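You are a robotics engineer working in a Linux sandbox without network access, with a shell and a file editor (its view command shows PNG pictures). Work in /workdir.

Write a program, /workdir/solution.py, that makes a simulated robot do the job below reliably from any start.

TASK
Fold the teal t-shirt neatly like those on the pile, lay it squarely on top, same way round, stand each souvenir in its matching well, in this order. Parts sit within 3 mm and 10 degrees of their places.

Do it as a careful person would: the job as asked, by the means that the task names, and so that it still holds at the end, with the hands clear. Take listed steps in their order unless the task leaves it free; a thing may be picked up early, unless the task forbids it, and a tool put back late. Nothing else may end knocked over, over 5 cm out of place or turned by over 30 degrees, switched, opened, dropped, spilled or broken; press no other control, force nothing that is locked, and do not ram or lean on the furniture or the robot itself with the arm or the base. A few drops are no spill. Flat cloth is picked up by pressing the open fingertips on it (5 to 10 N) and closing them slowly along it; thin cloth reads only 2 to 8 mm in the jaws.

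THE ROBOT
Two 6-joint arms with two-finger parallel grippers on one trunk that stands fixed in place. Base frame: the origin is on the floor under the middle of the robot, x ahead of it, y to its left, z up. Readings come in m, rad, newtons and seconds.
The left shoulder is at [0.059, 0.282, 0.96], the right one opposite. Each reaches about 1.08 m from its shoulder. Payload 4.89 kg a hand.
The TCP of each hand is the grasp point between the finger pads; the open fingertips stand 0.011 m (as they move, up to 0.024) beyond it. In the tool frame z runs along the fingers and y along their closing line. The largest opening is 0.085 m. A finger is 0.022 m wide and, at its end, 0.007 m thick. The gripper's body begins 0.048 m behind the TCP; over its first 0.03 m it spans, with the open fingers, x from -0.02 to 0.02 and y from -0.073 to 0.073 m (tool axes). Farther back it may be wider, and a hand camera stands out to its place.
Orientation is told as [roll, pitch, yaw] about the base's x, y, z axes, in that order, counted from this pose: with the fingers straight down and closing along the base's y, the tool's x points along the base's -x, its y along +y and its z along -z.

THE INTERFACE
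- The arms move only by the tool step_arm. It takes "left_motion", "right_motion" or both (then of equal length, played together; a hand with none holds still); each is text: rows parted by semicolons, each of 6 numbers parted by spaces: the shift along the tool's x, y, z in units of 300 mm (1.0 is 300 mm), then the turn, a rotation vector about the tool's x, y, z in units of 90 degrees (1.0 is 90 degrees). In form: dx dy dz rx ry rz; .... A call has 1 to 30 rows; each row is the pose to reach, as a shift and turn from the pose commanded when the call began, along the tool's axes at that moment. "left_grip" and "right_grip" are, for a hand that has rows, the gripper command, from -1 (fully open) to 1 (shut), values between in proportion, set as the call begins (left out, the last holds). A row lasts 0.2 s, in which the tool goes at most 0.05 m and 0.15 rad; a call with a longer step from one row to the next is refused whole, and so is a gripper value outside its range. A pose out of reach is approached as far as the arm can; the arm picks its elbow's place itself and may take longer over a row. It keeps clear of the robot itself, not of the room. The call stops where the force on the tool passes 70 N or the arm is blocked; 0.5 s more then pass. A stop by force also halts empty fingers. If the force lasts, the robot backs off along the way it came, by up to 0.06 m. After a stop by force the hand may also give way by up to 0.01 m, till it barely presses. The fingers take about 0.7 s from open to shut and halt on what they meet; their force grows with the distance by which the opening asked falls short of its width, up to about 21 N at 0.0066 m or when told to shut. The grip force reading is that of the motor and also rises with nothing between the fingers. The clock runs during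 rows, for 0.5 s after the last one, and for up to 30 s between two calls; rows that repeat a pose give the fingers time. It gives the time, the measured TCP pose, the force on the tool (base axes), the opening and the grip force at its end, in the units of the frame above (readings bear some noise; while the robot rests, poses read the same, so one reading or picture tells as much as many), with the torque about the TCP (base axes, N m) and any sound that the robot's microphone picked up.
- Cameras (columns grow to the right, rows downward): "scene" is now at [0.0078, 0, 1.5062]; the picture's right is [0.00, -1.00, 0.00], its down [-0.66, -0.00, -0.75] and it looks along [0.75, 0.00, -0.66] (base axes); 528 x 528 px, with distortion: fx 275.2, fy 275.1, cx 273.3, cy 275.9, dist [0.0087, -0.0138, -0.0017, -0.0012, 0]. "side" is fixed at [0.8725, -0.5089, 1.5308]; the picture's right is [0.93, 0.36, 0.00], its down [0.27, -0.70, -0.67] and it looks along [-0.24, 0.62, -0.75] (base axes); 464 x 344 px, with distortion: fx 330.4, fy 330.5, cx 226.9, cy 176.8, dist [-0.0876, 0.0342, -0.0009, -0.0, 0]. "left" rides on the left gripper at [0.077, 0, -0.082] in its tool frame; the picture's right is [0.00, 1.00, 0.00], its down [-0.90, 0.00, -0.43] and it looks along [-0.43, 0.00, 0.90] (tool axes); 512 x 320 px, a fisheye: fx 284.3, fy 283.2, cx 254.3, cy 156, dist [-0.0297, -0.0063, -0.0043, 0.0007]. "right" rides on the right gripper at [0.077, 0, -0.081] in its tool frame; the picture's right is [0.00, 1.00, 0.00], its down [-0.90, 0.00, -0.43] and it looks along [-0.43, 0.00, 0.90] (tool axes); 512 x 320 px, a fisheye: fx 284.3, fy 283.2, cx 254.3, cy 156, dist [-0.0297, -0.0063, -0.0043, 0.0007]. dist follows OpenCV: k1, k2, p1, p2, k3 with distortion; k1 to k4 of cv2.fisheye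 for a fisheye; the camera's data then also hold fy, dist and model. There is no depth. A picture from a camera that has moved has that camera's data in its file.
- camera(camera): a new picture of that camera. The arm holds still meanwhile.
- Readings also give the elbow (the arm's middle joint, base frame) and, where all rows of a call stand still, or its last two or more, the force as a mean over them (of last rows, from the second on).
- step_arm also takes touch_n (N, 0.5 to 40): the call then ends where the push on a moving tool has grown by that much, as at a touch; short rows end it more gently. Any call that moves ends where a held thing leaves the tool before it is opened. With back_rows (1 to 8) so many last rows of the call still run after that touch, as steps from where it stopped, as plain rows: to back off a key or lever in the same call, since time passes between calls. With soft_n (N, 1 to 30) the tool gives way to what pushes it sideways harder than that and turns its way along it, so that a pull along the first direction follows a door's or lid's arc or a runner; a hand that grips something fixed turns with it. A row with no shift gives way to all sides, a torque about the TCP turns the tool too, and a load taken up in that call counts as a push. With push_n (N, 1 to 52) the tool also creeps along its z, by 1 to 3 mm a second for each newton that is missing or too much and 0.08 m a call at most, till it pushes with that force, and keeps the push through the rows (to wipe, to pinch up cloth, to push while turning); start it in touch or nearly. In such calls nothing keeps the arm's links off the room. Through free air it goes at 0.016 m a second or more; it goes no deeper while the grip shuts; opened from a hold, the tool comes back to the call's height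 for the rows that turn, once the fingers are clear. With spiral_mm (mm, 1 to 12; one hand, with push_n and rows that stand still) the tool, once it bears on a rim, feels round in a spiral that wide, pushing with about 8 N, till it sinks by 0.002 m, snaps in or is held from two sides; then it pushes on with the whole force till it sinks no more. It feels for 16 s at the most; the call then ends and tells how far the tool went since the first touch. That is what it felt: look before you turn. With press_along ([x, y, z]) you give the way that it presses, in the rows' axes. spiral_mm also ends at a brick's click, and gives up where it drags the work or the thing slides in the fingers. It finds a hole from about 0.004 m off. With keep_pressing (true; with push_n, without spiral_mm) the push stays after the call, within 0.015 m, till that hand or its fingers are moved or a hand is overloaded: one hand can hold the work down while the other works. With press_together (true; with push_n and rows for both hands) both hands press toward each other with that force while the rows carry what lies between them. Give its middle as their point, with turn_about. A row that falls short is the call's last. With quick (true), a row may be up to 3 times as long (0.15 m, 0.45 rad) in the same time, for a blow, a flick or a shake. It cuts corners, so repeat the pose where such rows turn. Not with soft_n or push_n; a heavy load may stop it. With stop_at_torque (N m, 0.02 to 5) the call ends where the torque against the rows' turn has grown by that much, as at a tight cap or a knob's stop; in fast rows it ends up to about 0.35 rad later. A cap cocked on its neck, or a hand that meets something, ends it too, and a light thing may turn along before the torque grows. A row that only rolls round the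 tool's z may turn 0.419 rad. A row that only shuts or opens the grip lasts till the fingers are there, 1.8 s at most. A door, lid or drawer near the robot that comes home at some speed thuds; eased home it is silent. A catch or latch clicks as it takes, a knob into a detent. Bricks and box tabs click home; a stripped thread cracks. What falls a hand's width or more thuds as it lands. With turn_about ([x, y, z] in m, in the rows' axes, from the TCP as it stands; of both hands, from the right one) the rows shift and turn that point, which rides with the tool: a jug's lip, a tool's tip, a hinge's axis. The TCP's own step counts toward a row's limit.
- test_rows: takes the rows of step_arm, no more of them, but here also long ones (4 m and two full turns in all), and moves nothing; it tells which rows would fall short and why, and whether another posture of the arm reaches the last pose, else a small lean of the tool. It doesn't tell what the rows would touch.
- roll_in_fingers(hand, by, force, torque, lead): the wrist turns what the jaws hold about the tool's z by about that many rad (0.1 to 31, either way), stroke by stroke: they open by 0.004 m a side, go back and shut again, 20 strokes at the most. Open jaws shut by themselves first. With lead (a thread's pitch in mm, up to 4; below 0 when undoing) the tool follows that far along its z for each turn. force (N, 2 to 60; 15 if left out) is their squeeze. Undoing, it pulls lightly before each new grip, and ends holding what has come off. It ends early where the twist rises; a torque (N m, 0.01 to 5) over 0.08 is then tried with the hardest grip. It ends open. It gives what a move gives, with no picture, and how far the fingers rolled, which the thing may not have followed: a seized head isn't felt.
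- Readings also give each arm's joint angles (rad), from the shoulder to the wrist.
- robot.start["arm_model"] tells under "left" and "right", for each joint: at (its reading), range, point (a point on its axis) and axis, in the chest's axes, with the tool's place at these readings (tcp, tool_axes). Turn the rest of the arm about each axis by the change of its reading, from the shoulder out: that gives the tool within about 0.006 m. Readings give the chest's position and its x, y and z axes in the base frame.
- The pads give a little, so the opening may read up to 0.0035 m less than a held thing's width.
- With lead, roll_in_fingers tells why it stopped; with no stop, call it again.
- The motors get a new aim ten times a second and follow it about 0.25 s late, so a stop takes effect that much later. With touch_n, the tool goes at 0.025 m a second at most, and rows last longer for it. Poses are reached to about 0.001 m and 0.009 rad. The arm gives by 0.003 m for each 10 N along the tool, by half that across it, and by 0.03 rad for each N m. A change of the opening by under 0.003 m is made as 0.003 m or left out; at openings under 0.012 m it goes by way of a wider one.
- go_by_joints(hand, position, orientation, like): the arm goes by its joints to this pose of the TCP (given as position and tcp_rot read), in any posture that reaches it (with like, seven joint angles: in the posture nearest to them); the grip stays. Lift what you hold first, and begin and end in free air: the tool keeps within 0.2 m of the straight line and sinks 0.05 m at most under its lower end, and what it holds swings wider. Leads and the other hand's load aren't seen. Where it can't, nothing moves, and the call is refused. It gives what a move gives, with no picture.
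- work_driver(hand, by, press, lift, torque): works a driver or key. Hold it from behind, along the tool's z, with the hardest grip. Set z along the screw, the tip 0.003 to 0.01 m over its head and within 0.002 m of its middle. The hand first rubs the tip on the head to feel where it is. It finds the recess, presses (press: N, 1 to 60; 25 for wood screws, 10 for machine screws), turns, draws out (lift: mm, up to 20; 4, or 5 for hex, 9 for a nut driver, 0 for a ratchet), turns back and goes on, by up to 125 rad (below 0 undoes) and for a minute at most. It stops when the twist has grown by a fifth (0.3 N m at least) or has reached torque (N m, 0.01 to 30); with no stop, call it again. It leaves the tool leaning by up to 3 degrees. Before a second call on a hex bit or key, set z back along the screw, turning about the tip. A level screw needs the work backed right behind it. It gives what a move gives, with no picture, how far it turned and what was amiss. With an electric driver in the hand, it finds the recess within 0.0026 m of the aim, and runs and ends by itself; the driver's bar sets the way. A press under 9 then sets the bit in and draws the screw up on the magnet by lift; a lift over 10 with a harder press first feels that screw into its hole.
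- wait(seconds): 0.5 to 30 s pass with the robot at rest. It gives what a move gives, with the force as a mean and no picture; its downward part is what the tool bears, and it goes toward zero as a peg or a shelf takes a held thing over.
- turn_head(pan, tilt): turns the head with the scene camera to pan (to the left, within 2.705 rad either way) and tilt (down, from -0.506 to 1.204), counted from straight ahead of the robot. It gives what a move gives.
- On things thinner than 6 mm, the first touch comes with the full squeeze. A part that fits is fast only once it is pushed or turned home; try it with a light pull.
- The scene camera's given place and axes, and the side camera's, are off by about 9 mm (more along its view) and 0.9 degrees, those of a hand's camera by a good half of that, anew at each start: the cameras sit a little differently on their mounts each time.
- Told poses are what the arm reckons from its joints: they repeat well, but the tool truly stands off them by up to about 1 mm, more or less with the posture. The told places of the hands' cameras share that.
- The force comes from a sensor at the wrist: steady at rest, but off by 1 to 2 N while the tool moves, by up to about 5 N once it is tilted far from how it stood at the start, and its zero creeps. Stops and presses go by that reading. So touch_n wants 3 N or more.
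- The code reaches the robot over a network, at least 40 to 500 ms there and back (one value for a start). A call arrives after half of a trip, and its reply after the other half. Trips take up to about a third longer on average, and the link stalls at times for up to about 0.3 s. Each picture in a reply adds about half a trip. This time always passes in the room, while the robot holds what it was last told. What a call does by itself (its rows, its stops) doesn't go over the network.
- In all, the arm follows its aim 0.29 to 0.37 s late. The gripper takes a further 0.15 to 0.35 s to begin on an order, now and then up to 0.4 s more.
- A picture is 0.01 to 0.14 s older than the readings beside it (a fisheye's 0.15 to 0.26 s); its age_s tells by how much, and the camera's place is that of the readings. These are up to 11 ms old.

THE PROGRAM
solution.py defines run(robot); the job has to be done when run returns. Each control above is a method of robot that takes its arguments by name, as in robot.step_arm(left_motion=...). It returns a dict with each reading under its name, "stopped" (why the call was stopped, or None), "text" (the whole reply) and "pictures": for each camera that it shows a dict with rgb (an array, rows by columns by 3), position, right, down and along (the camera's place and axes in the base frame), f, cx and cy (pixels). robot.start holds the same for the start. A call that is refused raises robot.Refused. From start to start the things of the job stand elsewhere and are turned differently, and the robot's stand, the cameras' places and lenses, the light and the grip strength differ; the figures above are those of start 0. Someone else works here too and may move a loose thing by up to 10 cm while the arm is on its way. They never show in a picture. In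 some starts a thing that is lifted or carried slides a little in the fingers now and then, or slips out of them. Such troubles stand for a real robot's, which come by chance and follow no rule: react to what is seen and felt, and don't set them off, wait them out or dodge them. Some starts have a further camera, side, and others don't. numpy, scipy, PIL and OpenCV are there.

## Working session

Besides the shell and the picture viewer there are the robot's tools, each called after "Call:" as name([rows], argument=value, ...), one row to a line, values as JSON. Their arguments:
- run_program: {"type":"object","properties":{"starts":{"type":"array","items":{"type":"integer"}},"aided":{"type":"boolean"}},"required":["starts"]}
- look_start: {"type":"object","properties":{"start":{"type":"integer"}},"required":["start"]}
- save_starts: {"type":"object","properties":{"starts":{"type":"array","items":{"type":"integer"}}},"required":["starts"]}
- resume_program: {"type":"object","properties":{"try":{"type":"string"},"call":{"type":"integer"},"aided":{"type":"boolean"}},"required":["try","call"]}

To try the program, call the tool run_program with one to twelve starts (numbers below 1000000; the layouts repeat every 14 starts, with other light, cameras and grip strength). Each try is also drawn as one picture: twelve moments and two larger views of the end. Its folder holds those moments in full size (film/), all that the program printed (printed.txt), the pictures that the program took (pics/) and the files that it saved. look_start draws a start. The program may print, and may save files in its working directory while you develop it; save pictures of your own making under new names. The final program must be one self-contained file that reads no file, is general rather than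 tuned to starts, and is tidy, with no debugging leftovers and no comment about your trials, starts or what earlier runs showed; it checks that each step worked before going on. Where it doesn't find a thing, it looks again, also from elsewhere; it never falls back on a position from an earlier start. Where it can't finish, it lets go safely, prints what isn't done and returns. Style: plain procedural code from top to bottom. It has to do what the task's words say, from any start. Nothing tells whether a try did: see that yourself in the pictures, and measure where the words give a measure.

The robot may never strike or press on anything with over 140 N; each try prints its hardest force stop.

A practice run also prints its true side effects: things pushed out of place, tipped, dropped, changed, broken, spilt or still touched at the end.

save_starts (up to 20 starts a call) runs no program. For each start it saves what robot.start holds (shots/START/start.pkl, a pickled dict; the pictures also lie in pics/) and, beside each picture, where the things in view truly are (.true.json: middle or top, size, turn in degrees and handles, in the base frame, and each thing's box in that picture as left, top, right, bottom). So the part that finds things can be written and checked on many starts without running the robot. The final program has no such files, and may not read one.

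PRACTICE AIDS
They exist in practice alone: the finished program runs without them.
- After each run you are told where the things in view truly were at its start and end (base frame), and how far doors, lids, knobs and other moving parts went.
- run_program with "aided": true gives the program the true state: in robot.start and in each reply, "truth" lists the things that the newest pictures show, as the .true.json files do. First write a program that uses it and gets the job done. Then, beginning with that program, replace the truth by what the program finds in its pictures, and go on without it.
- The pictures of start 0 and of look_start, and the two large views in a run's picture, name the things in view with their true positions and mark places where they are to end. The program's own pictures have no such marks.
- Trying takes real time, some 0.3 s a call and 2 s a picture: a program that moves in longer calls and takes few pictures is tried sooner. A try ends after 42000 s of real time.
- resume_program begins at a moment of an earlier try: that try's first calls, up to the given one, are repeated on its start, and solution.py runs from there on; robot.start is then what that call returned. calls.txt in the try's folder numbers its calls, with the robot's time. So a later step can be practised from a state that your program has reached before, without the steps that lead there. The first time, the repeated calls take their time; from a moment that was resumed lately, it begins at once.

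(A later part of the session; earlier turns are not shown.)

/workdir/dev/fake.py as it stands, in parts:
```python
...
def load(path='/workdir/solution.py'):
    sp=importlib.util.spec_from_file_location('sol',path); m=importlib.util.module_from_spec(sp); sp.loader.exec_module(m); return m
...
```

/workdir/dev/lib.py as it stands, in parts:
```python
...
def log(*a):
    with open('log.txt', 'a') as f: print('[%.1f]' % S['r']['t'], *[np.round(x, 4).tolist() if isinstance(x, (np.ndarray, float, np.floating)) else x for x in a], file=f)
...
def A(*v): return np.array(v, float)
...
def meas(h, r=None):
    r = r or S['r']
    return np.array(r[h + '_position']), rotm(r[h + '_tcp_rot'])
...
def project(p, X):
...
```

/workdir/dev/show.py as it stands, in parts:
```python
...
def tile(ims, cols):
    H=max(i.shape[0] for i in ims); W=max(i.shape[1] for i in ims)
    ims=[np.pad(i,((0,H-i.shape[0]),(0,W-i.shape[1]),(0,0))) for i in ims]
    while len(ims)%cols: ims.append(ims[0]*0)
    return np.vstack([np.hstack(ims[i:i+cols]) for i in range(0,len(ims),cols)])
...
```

View /workdir/v/a.png

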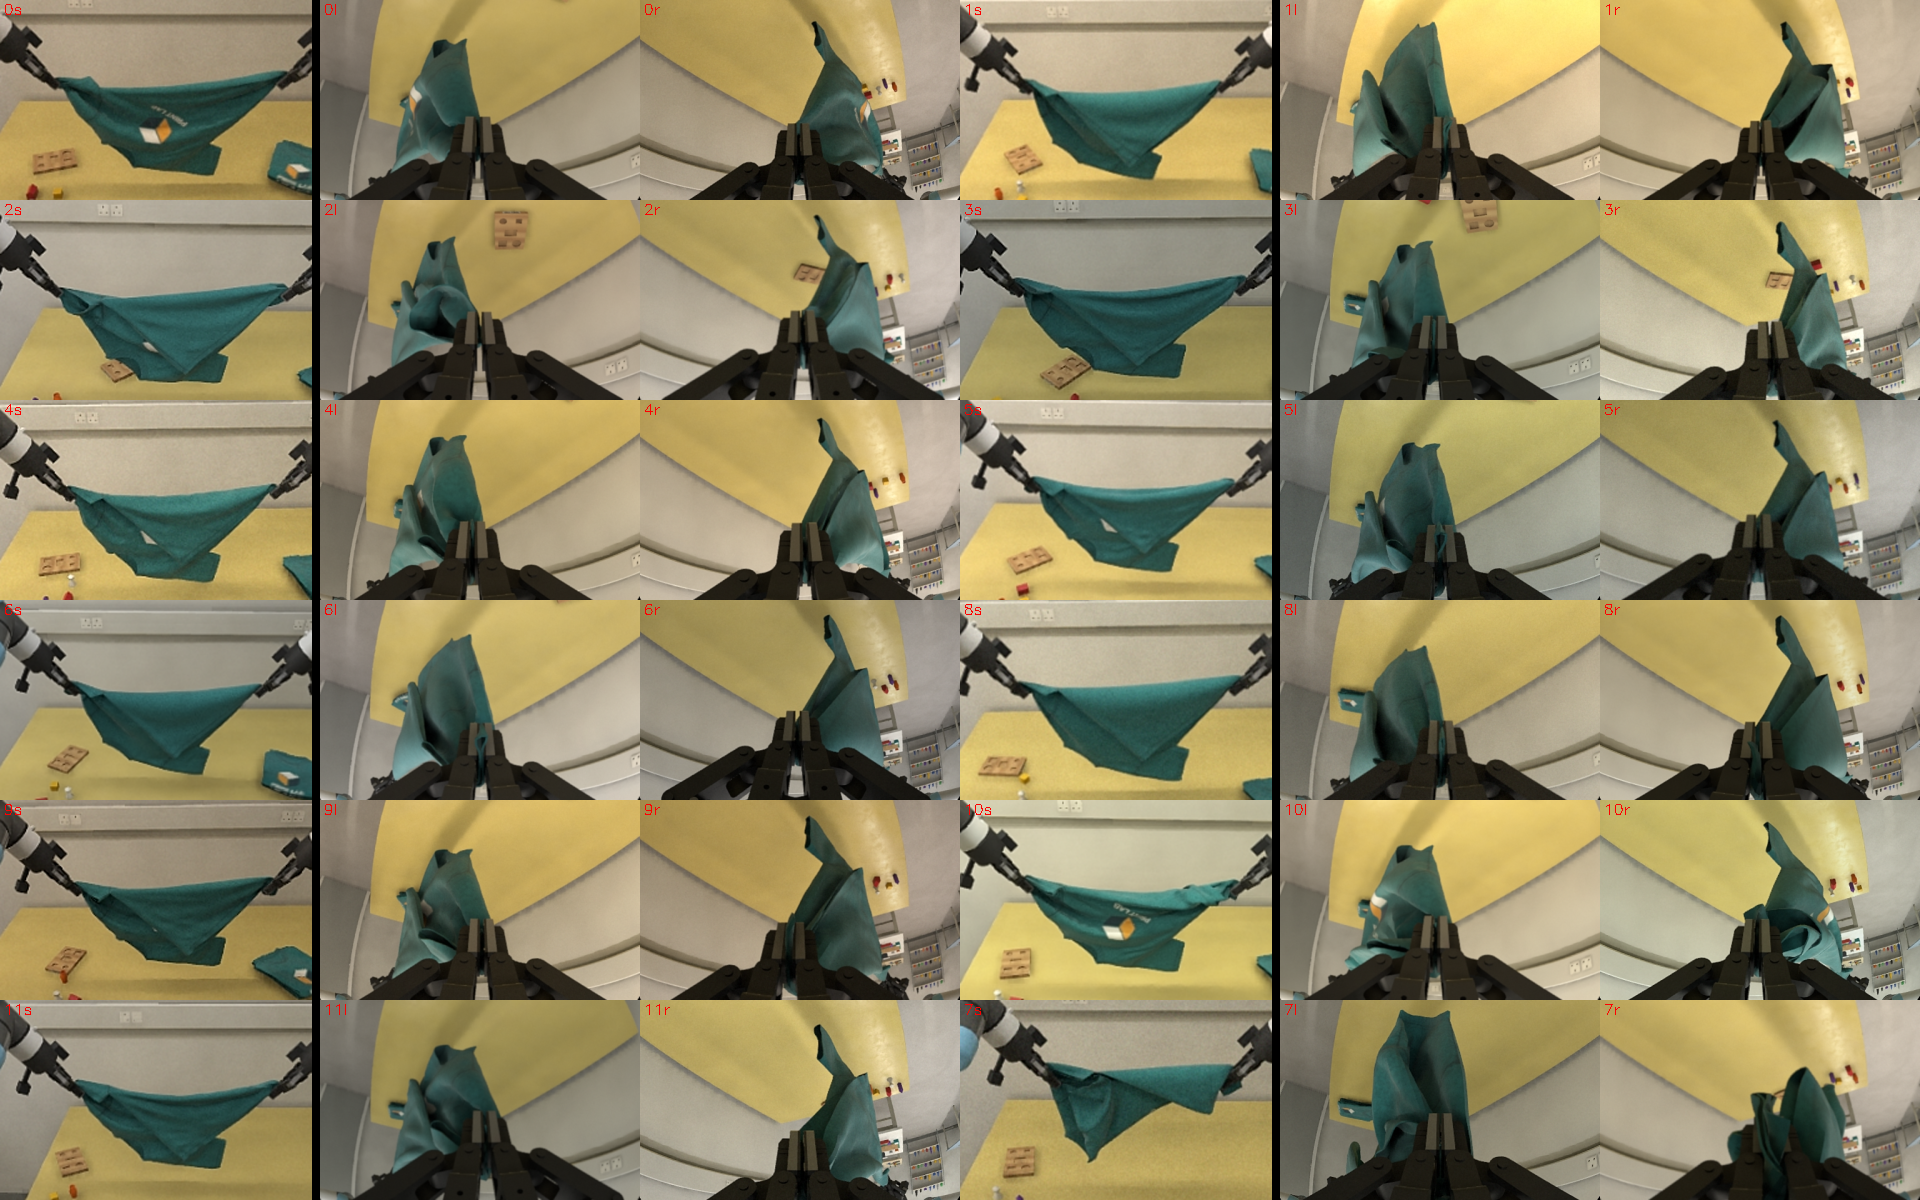

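```bash
cd /workdir; for k in 2 3 5 9; do echo "== $k"; awk '/corners cleared/{exit} {print}' runs/006_start$k/log.txt | cut -c1-175 | sed 's/ r p=.*//' ; done; python3 - <<'EOF'
import json,numpy as np
for k in range(14):
    T={t['name'].split()[-1]:t for t in json.load(open(f'/workdir/shots/{k}/pics/000_scene.true.json'))['things']}
    print(k,*[f"{n}({T[n]['centre'][0]:.2f},{T[n]['centre'][1]:.2f}{','+str(int(T[n]['yaw'])) if n=='stand' else ''})" for n in ('stand','pawn','cube','house','tower','vase') if n in T], 'tip',T['t-shirt'].get('own_corners',[0]*4)[3])
EOF
```

```text
== 2
[0.0] table 0.552 0.504
[5.8] carry stand left [0.9084, 0.1979, 0.766] [0.0, 0.0, 37.0] -> 0.94 0.34 room 0.008
[18.0] grasp real=32 l p=[0.909, 0.198, 0.767] F=[0.1, 0.1, -0.1] w=0.0000 gf=14.7
[21.8] placed real=39 l p=[0.915, 0.374, 0.766] F=[0.0, -0.3, 0.5] w=0.0000 gf=15.1
[24.1] carry house left [0.676, 0.246, 0.7737] [0.0, 0.0, -12.0] -> 0.672 0.29 room 0.008
[31.4] grasp real=55 l p=[0.676, 0.246, 0.774] F=[0.1, -0.2, 0.5] w=0.0359 gf=22.9
[34.6] placed real=62 l p=[0.672, 0.29, 0.774] F=[0.0, 0.3, 0.7] w=0.0359 gf=22.8
[36.5] carry vase left [0.773, 0.111, 0.7768] [0.0, 0.0, -15.0] -> 0.772 0.29 room 0.008
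[43.6] grasp real=79 l p=[0.773, 0.111, 0.777] F=[-0.1, 0.1, 0.3] w=0.0251 gf=22.8
[47.4] placed real=90 l p=[0.772, 0.29, 0.777] F=[0.2, -0.2, 1.1] w=0.0251 gf=22.8
[49.5] carry tower left [0.791, 0.022, 0.7935] [0.0, 0.0, -4.0] -> 0.752 0.35 room 0.008
[56.7] grasp real=111 l p=[0.791, 0.022, 0.794] F=[0.0, 0.1, 0.8] w=0.0159 gf=22.7
[61.2] placed real=126 l p=[0.752, 0.35, 0.794] F=[0.0, 0.2, 0.4] w=0.0159 gf=22.7
[63.0] carry pawn left [0.77, -0.024, 0.7873] [0.0, 0.0, -30.0] -> 0.612 0.31 room 0.008
[71.0] grasp real=150 l p=[0.77, -0.024, 0.788] F=[0.4, 0.1, 0.8] w=0.0197 gf=22.6
[75.6] placed real=166 l p=[0.612, 0.31, 0.788] F=[-0.1, 0.3, 0.5] w=0.0197 gf=23.0
[77.7] carry cube left [0.8549, -0.1254, 0.7757] [-0.0, -12.0, -38.0] -> 0.692 0.37 room 0.008
[85.5] grasp real=192 l p=[0.855, -0.125, 0.776] F=[-0.5, 0.0, 1.0] w=0.0251 gf=23.1
[90.6] placed real=210 l p=[0.69, 0.372, 0.776] F=[-0.1, 0.1, 0.6] w=0.0248 gf=23.0
== 3
[0.0] table 0.556 0.488
[5.8] carry stand left [0.9004, 0.1873, 0.766] [0.0, 0.0, 50.0] -> 0.94 0.34 room 0.008
[16.2] grasp real=31 l p=[0.9, 0.187, 0.768] F=[-1.2, 1.2, 3.4] w=0.0591 gf=33.5
[18.1]    !! stopped in row 5 (left hand): the held thing left the tool; the commanded pose is now the measured one []
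[18.1] placed real=37 l p=[0.903, 0.269, 0.829] F=[-0.1, 0.1, -0.5] w=0.0244 gf=1.5
[20.1] carry tower left [0.745, 0.243, 0.7935] [0.0, 0.0, 6.0] -> 0.736 0.29 room 0.008
[26.9] grasp real=52 l p=[0.745, 0.243, 0.793] F=[0.1, 0.3, -0.1] w=0.0158 gf=33.9
[29.5] placed real=58 l p=[0.736, 0.29, 0.793] F=[0.0, -0.2, 0.7] w=0.0158 gf=33.6
[31.1] carry pawn left [0.686, 0.164, 0.7873] [0.0, 0.0, -15.0] -> 0.656 0.29 room 0.008
[38.0] grasp real=72 l p=[0.687, 0.165, 0.787] F=[0.4, -0.4, 0.4] w=0.0195 gf=32.9
[40.8] placed real=80 l p=[0.656, 0.291, 0.787] F=[-0.2, 0.9, 1.0] w=0.0195 gf=34.1
[42.4] carry house left [0.707, 0.067, 0.775] [0.0, 0.0, -5.0] -> 0.696 0.35 room 0.008
[48.5] grasp real=95 l p=[0.708, 0.068, 0.775] F=[-0.2, 0.3, 0.3] w=0.0000 gf=26.3
[52.2] placed real=104 l p=[0.696, 0.351, 0.775] F=[0.0, -0.3, 0.6] w=0.0000 gf=26.0
[54.0] carry cube left [0.819, -0.02, 0.7739] [0.0, 0.0, -43.0] -> 0.776 0.35 room 0.008
[60.6] grasp real=127 l p=[0.82, -0.019, 0.773] F=[0.5, 0.2, 0.3] w=0.0248 gf=34.1
[64.7] placed real=142 l p=[0.776, 0.351, 0.774] F=[0.4, 0.2, -0.1] w=0.0248 gf=33.8
[66.3] carry vase left [0.723, -0.155, 0.7768] [0.0, 0.0, -30.0] -> 0.616 0.35 room 0.008
[73.4] grasp real=165 l p=[0.723, -0.154, 0.777] F=[0.2, 0.1, 0.7] w=0.0257 gf=33.7
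[78.0] placed real=181 l p=[0.617, 0.352, 0.776] F=[0.0, 0.2, 0.2] w=0.0257 gf=34.1
== 5
[0.0] table 0.572 0.6
[5.8] carry stand left [0.9026, 0.2228, 0.766] [0.0, 0.0, 35.0] -> 0.94 0.34 room 0.008
[17.0] grasp real=35 l p=[0.903, 0.222, 0.767] F=[-0.8, -0.4, 0.2] w=0.0592 gf=31.3
[19.4]    !! stopped in row 9 (left hand): the held thing left the tool; the commanded pose is now the measured one []
[19.4] placed real=43 l p=[0.916, 0.374, 0.782] F=[0.1, -0.7, 0.3] w=0.0224 gf=2.1
[21.6] carry cube left [0.709, 0.223, 0.7739] [0.0, 0.0, 25.0] -> 0.712 0.29 room 0.008
[28.1] grasp real=58 l p=[0.709, 0.223, 0.774] F=[0.0, 0.0, 0.8] w=0.0248 gf=32.1
[30.8] placed real=66 l p=[0.712, 0.29, 0.774] F=[0.2, -0.1, 0.5] w=0.0248 gf=31.9
[32.6] carry house left [0.786, 0.151, 0.7737] [0.0, 0.0, 26.0] -> 0.772 0.31 room 0.008
[39.3] grasp real=84 l p=[0.786, 0.152, 0.774] F=[0.0, 0.0, 0.6] w=0.0360 gf=31.8
[42.4] placed real=95 l p=[0.772, 0.311, 0.773] F=[0.2, -0.3, 0.2] w=0.0360 gf=31.7
[44.0] carry tower left [0.72, 0.13, 0.7935] [0.0, 0.0, -17.0] -> 0.632 0.29 room 0.008
[49.9] grasp real=114 l p=[0.72, 0.131, 0.793] F=[0.1, 0.0, 0.8] w=0.0160 gf=31.3
[53.1] placed real=128 l p=[0.632, 0.291, 0.793] F=[0.5, -0.4, 0.4] w=0.0160 gf=31.5
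[54.6] carry vase left [0.65, 0.092, 0.7768] [0.0, 0.0, -15.0] -> 0.692 0.35 room 0.008
[60.9] grasp real=149 l p=[0.651, 0.093, 0.776] F=[0.3, 0.1, 0.9] w=0.0252 gf=32.0
[64.3] placed real=162 l p=[0.692, 0.351, 0.776] F=[-0.3, 0.1, 1.6] w=0.0252 gf=31.7
[65.9] carry pawn left [0.689, 0.013, 0.7873] [0.0, 0.0, -30.0] -> 0.632 0.37 room 0.008
[72.3] grasp real=184 l p=[0.688, 0.014, 0.787] F=[0.1, 0.0, 0.6] w=0.0196 gf=31.9
[76.4] placed real=200 l p=[0.632, 0.371, 0.787] F=[-0.1, -0.4, 1.4] w=0.0196 gf=31.7
== 9
[0.0] table 0.572 0.6816
[5.4] carry stand left [0.8046, 0.1961, 0.766] [0.0, 0.0, 72.0] -> 0.94 0.36 room 0.008
[17.0] grasp real=35 l p=[0.805, 0.196, 0.767] F=[-2.0, 0.4, 2.5] w=0.0592 gf=21.0
[20.5] placed real=45 l p=[0.9, 0.373, 0.767] F=[-0.5, -0.4, 1.6] w=0.0592 gf=20.6
[22.2] carry tower left [0.63, 0.242, 0.7935] [0.0, 0.0, 35.0] -> 0.632 0.29 room 0.008
[29.0] grasp real=61 l p=[0.63, 0.241, 0.794] F=[-0.4, 0.2, 0.5] w=0.0160 gf=20.6
[31.9] placed real=69 l p=[0.633, 0.29, 0.793] F=[-0.1, 0.3, 0.8] w=0.0160 gf=21.0
[33.6] carry cube left [0.638, 0.005, 0.7739] [0.0, 0.0, -35.0] -> 0.672 0.35 room 0.008
[40.6] grasp real=85 l p=[0.638, 0.004, 0.774] F=[0.1, -0.6, 0.4] w=0.0248 gf=20.7
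[44.6] placed real=97 l p=[0.672, 0.35, 0.774] F=[0.4, 0.5, -0.1] w=0.0248 gf=20.5
0 stand(0.90,0.14,-163) pawn(0.69,0.14) cube(0.84,0.26) house(0.81,0.01) tower(0.68,0.29) vase(0.71,-0.01) tip [0.727, -0.11, 0.747]
1 stand(0.89,0.23,-54) pawn(0.82,0.10) cube(0.73,0.23) house(1.03,-0.00) tower(0.76,-0.14) vase(0.75,-0.03) tip [0.804, -0.094, 0.747]
2 stand(0.93,0.16,-143) pawn(0.77,-0.02) cube(0.86,-0.13) house(0.68,0.25) tower(0.79,0.02) vase(0.77,0.11) tip [0.838, -0.183, 0.747]
3 stand(0.93,0.16,-130) pawn(0.69,0.16) cube(0.82,-0.02) house(0.71,0.07) tower(0.74,0.24) vase(0.72,-0.15) tip [0.801, -0.239, 0.747]
4 stand(0.77,0.06,11) pawn(0.86,0.29) cube(0.69,0.20) house(0.93,0.18) tower(0.92,-0.03) vase(0.61,0.03) tip [0.755, -0.073, 0.747]
5 stand(0.93,0.19,-145) pawn(0.69,0.01) cube(0.71,0.22) house(0.79,0.15) tower(0.72,0.13) vase(0.65,0.09) tip [0.846, -0.109, 0.747]
6 stand(0.90,0.12,65) pawn(0.74,0.24) cube(0.81,0.23) house(0.64,0.01) tower(0.66,0.29) vase(0.64,0.14) tip [0.695, -0.124, 0.747]
7 stand(0.89,0.06,99) pawn(0.86,-0.19) cube(0.73,0.04) house(0.68,0.15) tower(0.74,0.20) vase(0.75,-0.11) tip [0.805, -0.158, 0.747]
8 stand(0.82,0.09,-4) pawn(0.82,0.27) cube(0.88,0.30) house(0.71,0.31) tower(0.64,0.17) vase(0.64,0.23) tip 0
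9 stand(0.84,0.18,-108) pawn(0.73,0.34) cube(0.64,0.01) house(0.72,0.28) tower(0.63,0.24) vase(0.83,0.34) tip 0
10 stand(0.87,0.12,100) pawn(0.86,-0.00) cube(0.61,-0.06) house(0.75,0.22) tower(0.67,0.05) vase(0.64,0.14) tip [0.841, -0.227, 0.747]
11 stand(0.86,-0.08,115) pawn(0.66,0.01) cube(1.02,0.01) house(0.73,-0.11) tower(0.61,-0.11) vase(0.81,0.10) tip 0
12 stand(0.92,0.20,-39) pawn(0.88,0.05) cube(0.68,0.14) house(0.65,0.21) tower(0.70,0.18) vase(0.76,0.18) tip [0.748, -0.108, 0.747]
13 stand(0.92,0.20,13) pawn(0.79,0.24) cube(0.72,0.11) house(0.71,0.00) tower(0.79,0.05) vase(0.71,0.22) tip [0.703, -0.05, 0.747]
```

```bash
cd /workdir; cat > dev/t4.py <<'EOF'
import sys,glob,pickle; sys.path.insert(0,'/workdir/dev')
from lib import *; from show import tile
ims=[]
for n in ('cube','house','tower','pawn','vase','stand'):
    fs=sorted(glob.glob(f'/workdir/runs/006_start*/s*_hover_{n}_*.pkl'))[:8]
    for f in fs:
        p=pickle.load(open(f,'rb')); t=[t for t in p['truth'] if t['name'].endswith(n)]
        if not t: ims.append(np.zeros((220,220,3),np.uint8)); continue
        u,v=project(p,A(*t[0]['centre'])); s=55 if n!='stand' else 150
        im=cv2.getRectSubPix(p['rgb'],(2*s,2*s),(float(u),float(v))); ims.append(cv2.resize(im,(220,220),interpolation=cv2.INTER_CUBIC))
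    while len(ims)%8: ims.append(np.zeros((220,220,3),np.uint8))
    print(t)
cv2.imwrite('/workdir/v/a.png',tile(ims,8)[...,::-1])
EOF
python3 dev/t4.py
```

```text
[{'name': 'yellow souvenir cube', 'centre': [0.687, 0.196, 0.752], 'size': [0.025, 0.025, 0.025], 'yaw': -104.0, 'tilt': 0, 'foot_top_z': [0.74, 0.765]}]
[{'name': 'red souvenir house', 'centre': [0.925, 0.181, 0.758], 'size': [0.036, 0.024, 0.036], 'yaw': -4.0, 'tilt': 0, 'foot_top_z': [0.74, 0.776]}]
[{'name': 'purple souvenir tower', 'centre': [0.738, 0.204, 0.767], 'size': [0.016, 0.016, 0.054], 'yaw': 44.0, 'tilt': 0, 'foot_top_z': [0.74, 0.794]}]
[{'name': 'white souvenir pawn', 'centre': [0.736, 0.244, 0.762], 'size': [0.028, 0.028, 0.044], 'yaw': -51.0, 'tilt': 0, 'foot_top_z': [0.74, 0.784]}]
[{'name': 'orange souvenir vase', 'centre': [0.65, 0.092, 0.763], 'size': [0.026, 0.026, 0.046], 'yaw': 89.0, 'tilt': 0, 'foot_top_z': [0.74, 0.786]}]
[{'name': 'souvenir stand', 'centre': [0.927, 0.188, 0.747], 'size': [0.096, 0.144, 0.014], 'yaw': -145.0, 'tilt': 0, 'foot_top_z': [0.74, 0.754]}]
```

View /workdir/v/a.png

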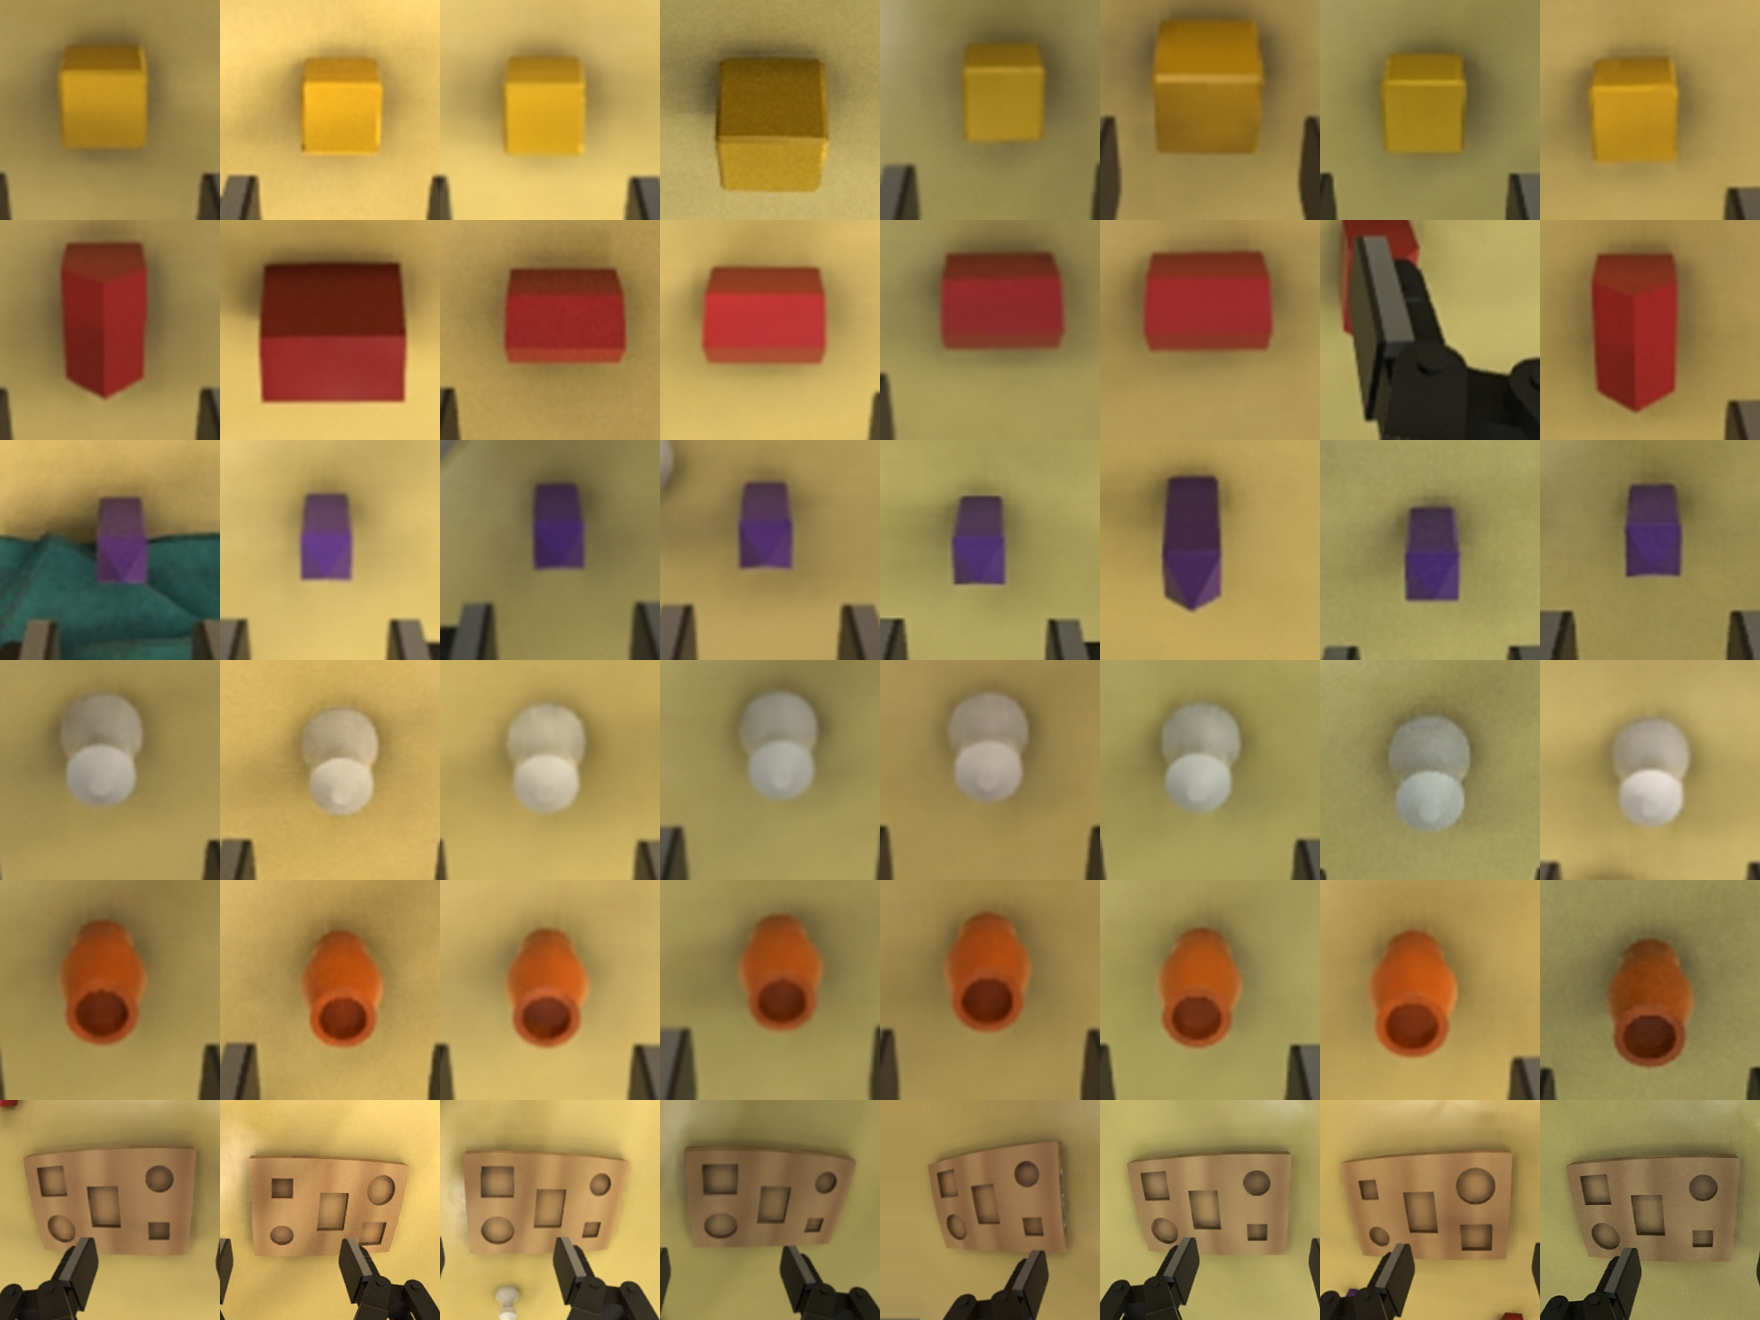

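```bash
cd /workdir; cat > dev/t5.py <<'EOF'
import sys,glob,pickle; sys.path.insert(0,'/workdir/dev')
from lib import *; from show import tile
def chroma(rgb):
    L=np.log(cv2.GaussianBlur(rgb.astype(np.float32),(0,0),0.8)+6)
    return np.dstack([L[...,0]-L[...,1],L[...,2]-L[...,1],L[...,1]])
def tablecol(p,C):
    m=(C[...,1]<-0.3)&(C[...,1]>-0.85)&(C[...,0]>-0.05)&(C[...,0]<0.3)&(C[...,2]>4.2)
    return np.median(C[m],0) if m.sum()>500 else None
cols={'cube':(255,200,0),'house':(255,0,0),'tower':(160,0,255),'pawn':(255,255,255),'vase':(255,120,0),'stand':(150,100,60),'t-shirt':(0,200,200),'table':(0,160,0)}
can=np.zeros((900,900,3),np.uint8); st={k:[] for k in cols}; tc=[]
rng=np.random.default_rng(0)
for f in sorted(glob.glob('/workdir/runs/006_start*/s*.pkl')):
    if not any(s in f for s in ('hover','survey','heap')): continue
    p=pickle.load(open(f,'rb')); C=chroma(p['rgb']); t0=tablecol(p,C)
    if t0 is None: continue
    tc.append(t0)
    for t in p['truth']:
        n=t['name'].split()[-1]
        if n not in cols: continue
        r={'stand':0.04,'t-shirt':0.03}.get(n,0.006)
        X=A(*t['centre'])+rng.uniform(-1,1,(25,3))*[r,r,0.004]
        if np.linalg.norm(X[0]-p['position'])>(0.24 if r<0.01 else 0.4): continue
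        uv=project(p,X).round().astype(int); ok=(uv[:,0]>3)&(uv[:,0]<508)&(uv[:,1]>3)&(uv[:,1]<200)
        st[n]+=list(C[uv[ok,1],uv[ok,0]]-t0)
    X=np.c_[rng.uniform(0.6,1.2,40),rng.uniform(-0.8,0.4,40),np.full(40,0.74)]
    uv=project(p,X).round().astype(int); ok=(uv[:,0]>3)&(uv[:,0]<508)&(uv[:,1]>3)&(uv[:,1]<190)
    st['table']+=list(C[uv[ok,1],uv[ok,0]]-t0)
for n,v in st.items():
    v=np.array(v); print(n,len(v),np.round(np.percentile(v,[10,50,90],axis=0).T,2).tolist())
    for a,b,c in v[rng.permutation(len(v))[:1500]]: cv2.circle(can,(int(400+a*300),int(450-b*300)),1,cols[n],-1)
for g in np.arange(-1.5,1.6,0.5):
    cv2.line(can,(int(400+g*300),0),(int(400+g*300),900),(60,60,60)); cv2.line(can,(0,int(450-g*300)),(900,int(450-g*300)),(60,60,60))
print(np.round(np.percentile(tc,[0,10,50,90,100],axis=0).T,2))
cv2.imwrite('/workdir/v/a.png',can[...,::-1])
EOF
python3 dev/t5.py
```

```text
cube 500 [[0.1, 0.13, 0.19], [-1.13, -0.85, -0.5], [-0.55, -0.14, 0.02]]
house 354 [[0.85, 1.02, 1.11], [0.17, 0.44, 0.51], [-1.4, -1.27, -1.07]]
tower 500 [[0.18, 0.3, 0.36], [0.71, 1.1, 1.28], [-1.31, -1.14, -0.9]]
pawn 452 [[-0.09, -0.07, -0.03], [0.23, 0.38, 0.42], [-0.26, 0.0, 0.16]]
vase 440 [[0.53, 0.63, 0.68], [-0.77, -0.54, -0.12], [-1.15, -0.77, -0.6]]
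stand 470 [[0.1, 0.12, 0.16], [0.06, 0.09, 0.12], [-0.54, -0.28, -0.15]]
t-shirt 671 [[-0.84, -0.76, -0.54], [0.45, 0.47, 0.49], [-0.97, -0.6, -0.43]]
table 684 [[-0.61, -0.0, 0.01], [-0.04, 0.02, 0.45], [-0.58, -0.02, 0.1]]
[[ 0.06  0.08  0.12  0.15  0.17]
 [-0.59 -0.56 -0.52 -0.48 -0.44]
 [ 4.89  5.02  5.13  5.28  5.38]]
```

View /workdir/v/a.png

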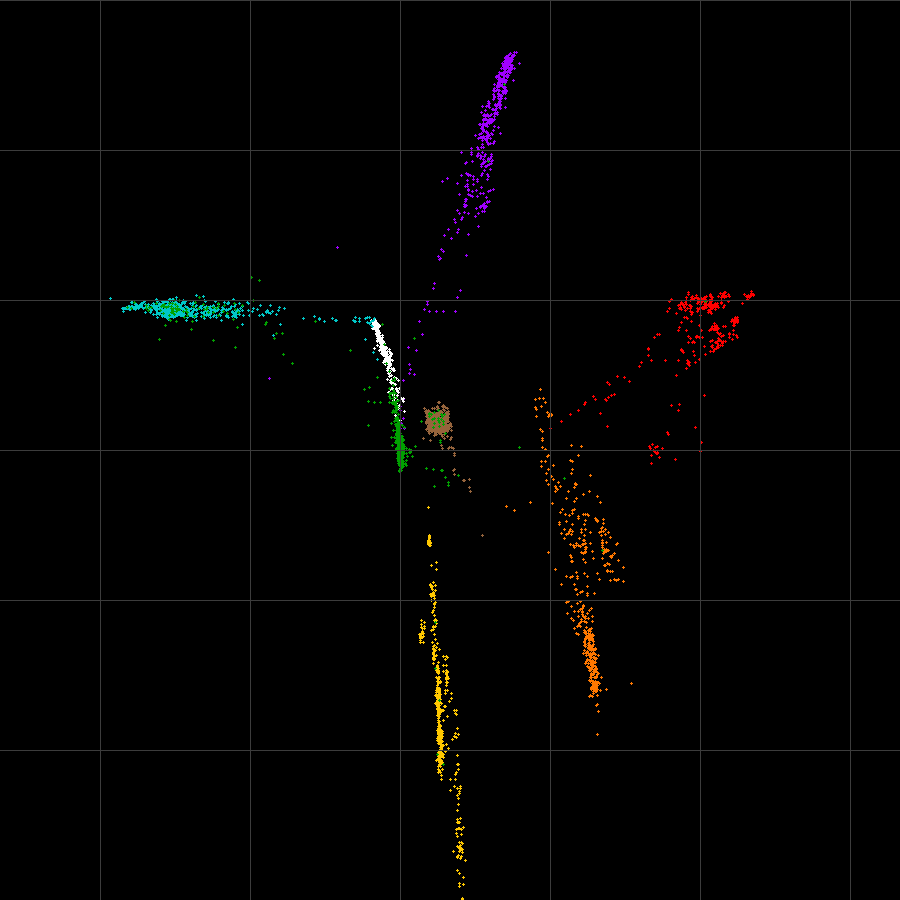

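```bash
cd /workdir; cat > dev/t6.py <<'EOF'
import sys,glob,pickle; sys.path.insert(0,'/workdir/dev')
from lib import *; from show import tile
ims=[]
for k in (0,2,3,4):
  for f in sorted(glob.glob(f'/workdir/runs/006_start{k}/s00[12]_survey*.pkl')):
    p=pickle.load(open(f,'rb')); h='left' if 'left' in f else 'right'; P,R=meas(h,p['state']); w=p['state'][h+'_grip_width']
    print(k,h,w,np.round(R.T@(p['position']-P),4),np.round(R.T@p['along'],4),p['f'],p['cx'],p['cy'])
    for s in (-1,1):
        box=np.array([(x,s*(w/2+y),z) for x in (-.011,.011) for y in (0,.007) for z in (.011,-.02)])
        uv=project(p,P+box@R.T); c=np.round(project(p,P+R@A(0,s*0.046,0.0))); o=c-[45,45]
        im=cv2.resize(p['rgb'][int(o[1]):int(o[1])+90,int(o[0]):int(o[0])+90],None,fx=5,fy=5,interpolation=cv2.INTER_CUBIC)
        im=(255*(im/255.)**0.7).astype(np.uint8)
        for q in uv: cv2.circle(im,tuple(int(x) for x in (q-o+0.5)*5),3,(255,0,0),-1)
        ims.append(im)
cv2.imwrite('/workdir/v/a.png',tile(ims[:12],4)[...,::-1])
EOF
python3 dev/t6.py
```

```text
0 left 0.0852 [ 0.0776 -0.0005 -0.0808] [-4.303e-01 -6.000e-04  9.027e-01] 284.3 254.3 156.0
0 right 0.0852 [ 0.0775 -0.0005 -0.082 ] [-4.307e-01  5.000e-04  9.025e-01] 284.3 254.3 156.0
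2 left 0.0853 [ 0.0774 -0.0006 -0.0801] [-0.4325  0.0025  0.9015] 284.3 254.3 156.0
2 right 0.0853 [ 0.0776  0.     -0.0815] [-4.333e-01 -9.000e-04  9.012e-01] 284.3 254.3 156.0
3 left 0.0851 [ 0.0759  0.0001 -0.0812] [-0.4287  0.0011  0.9035] 284.3 254.3 156.0
3 right 0.0851 [ 0.0765  0.     -0.0823] [-4.296e-01  1.000e-04  9.031e-01] 284.3 254.3 156.0
4 left 0.0851 [ 0.0776  0.0003 -0.0808] [-4.300e-01 -8.000e-04  9.028e-01] 284.3 254.3 156.0
4 right 0.0851 [ 0.0772  0.0002 -0.0821] [-4.298e-01 -5.000e-04  9.029e-01] 284.3 254.3 156.0
```

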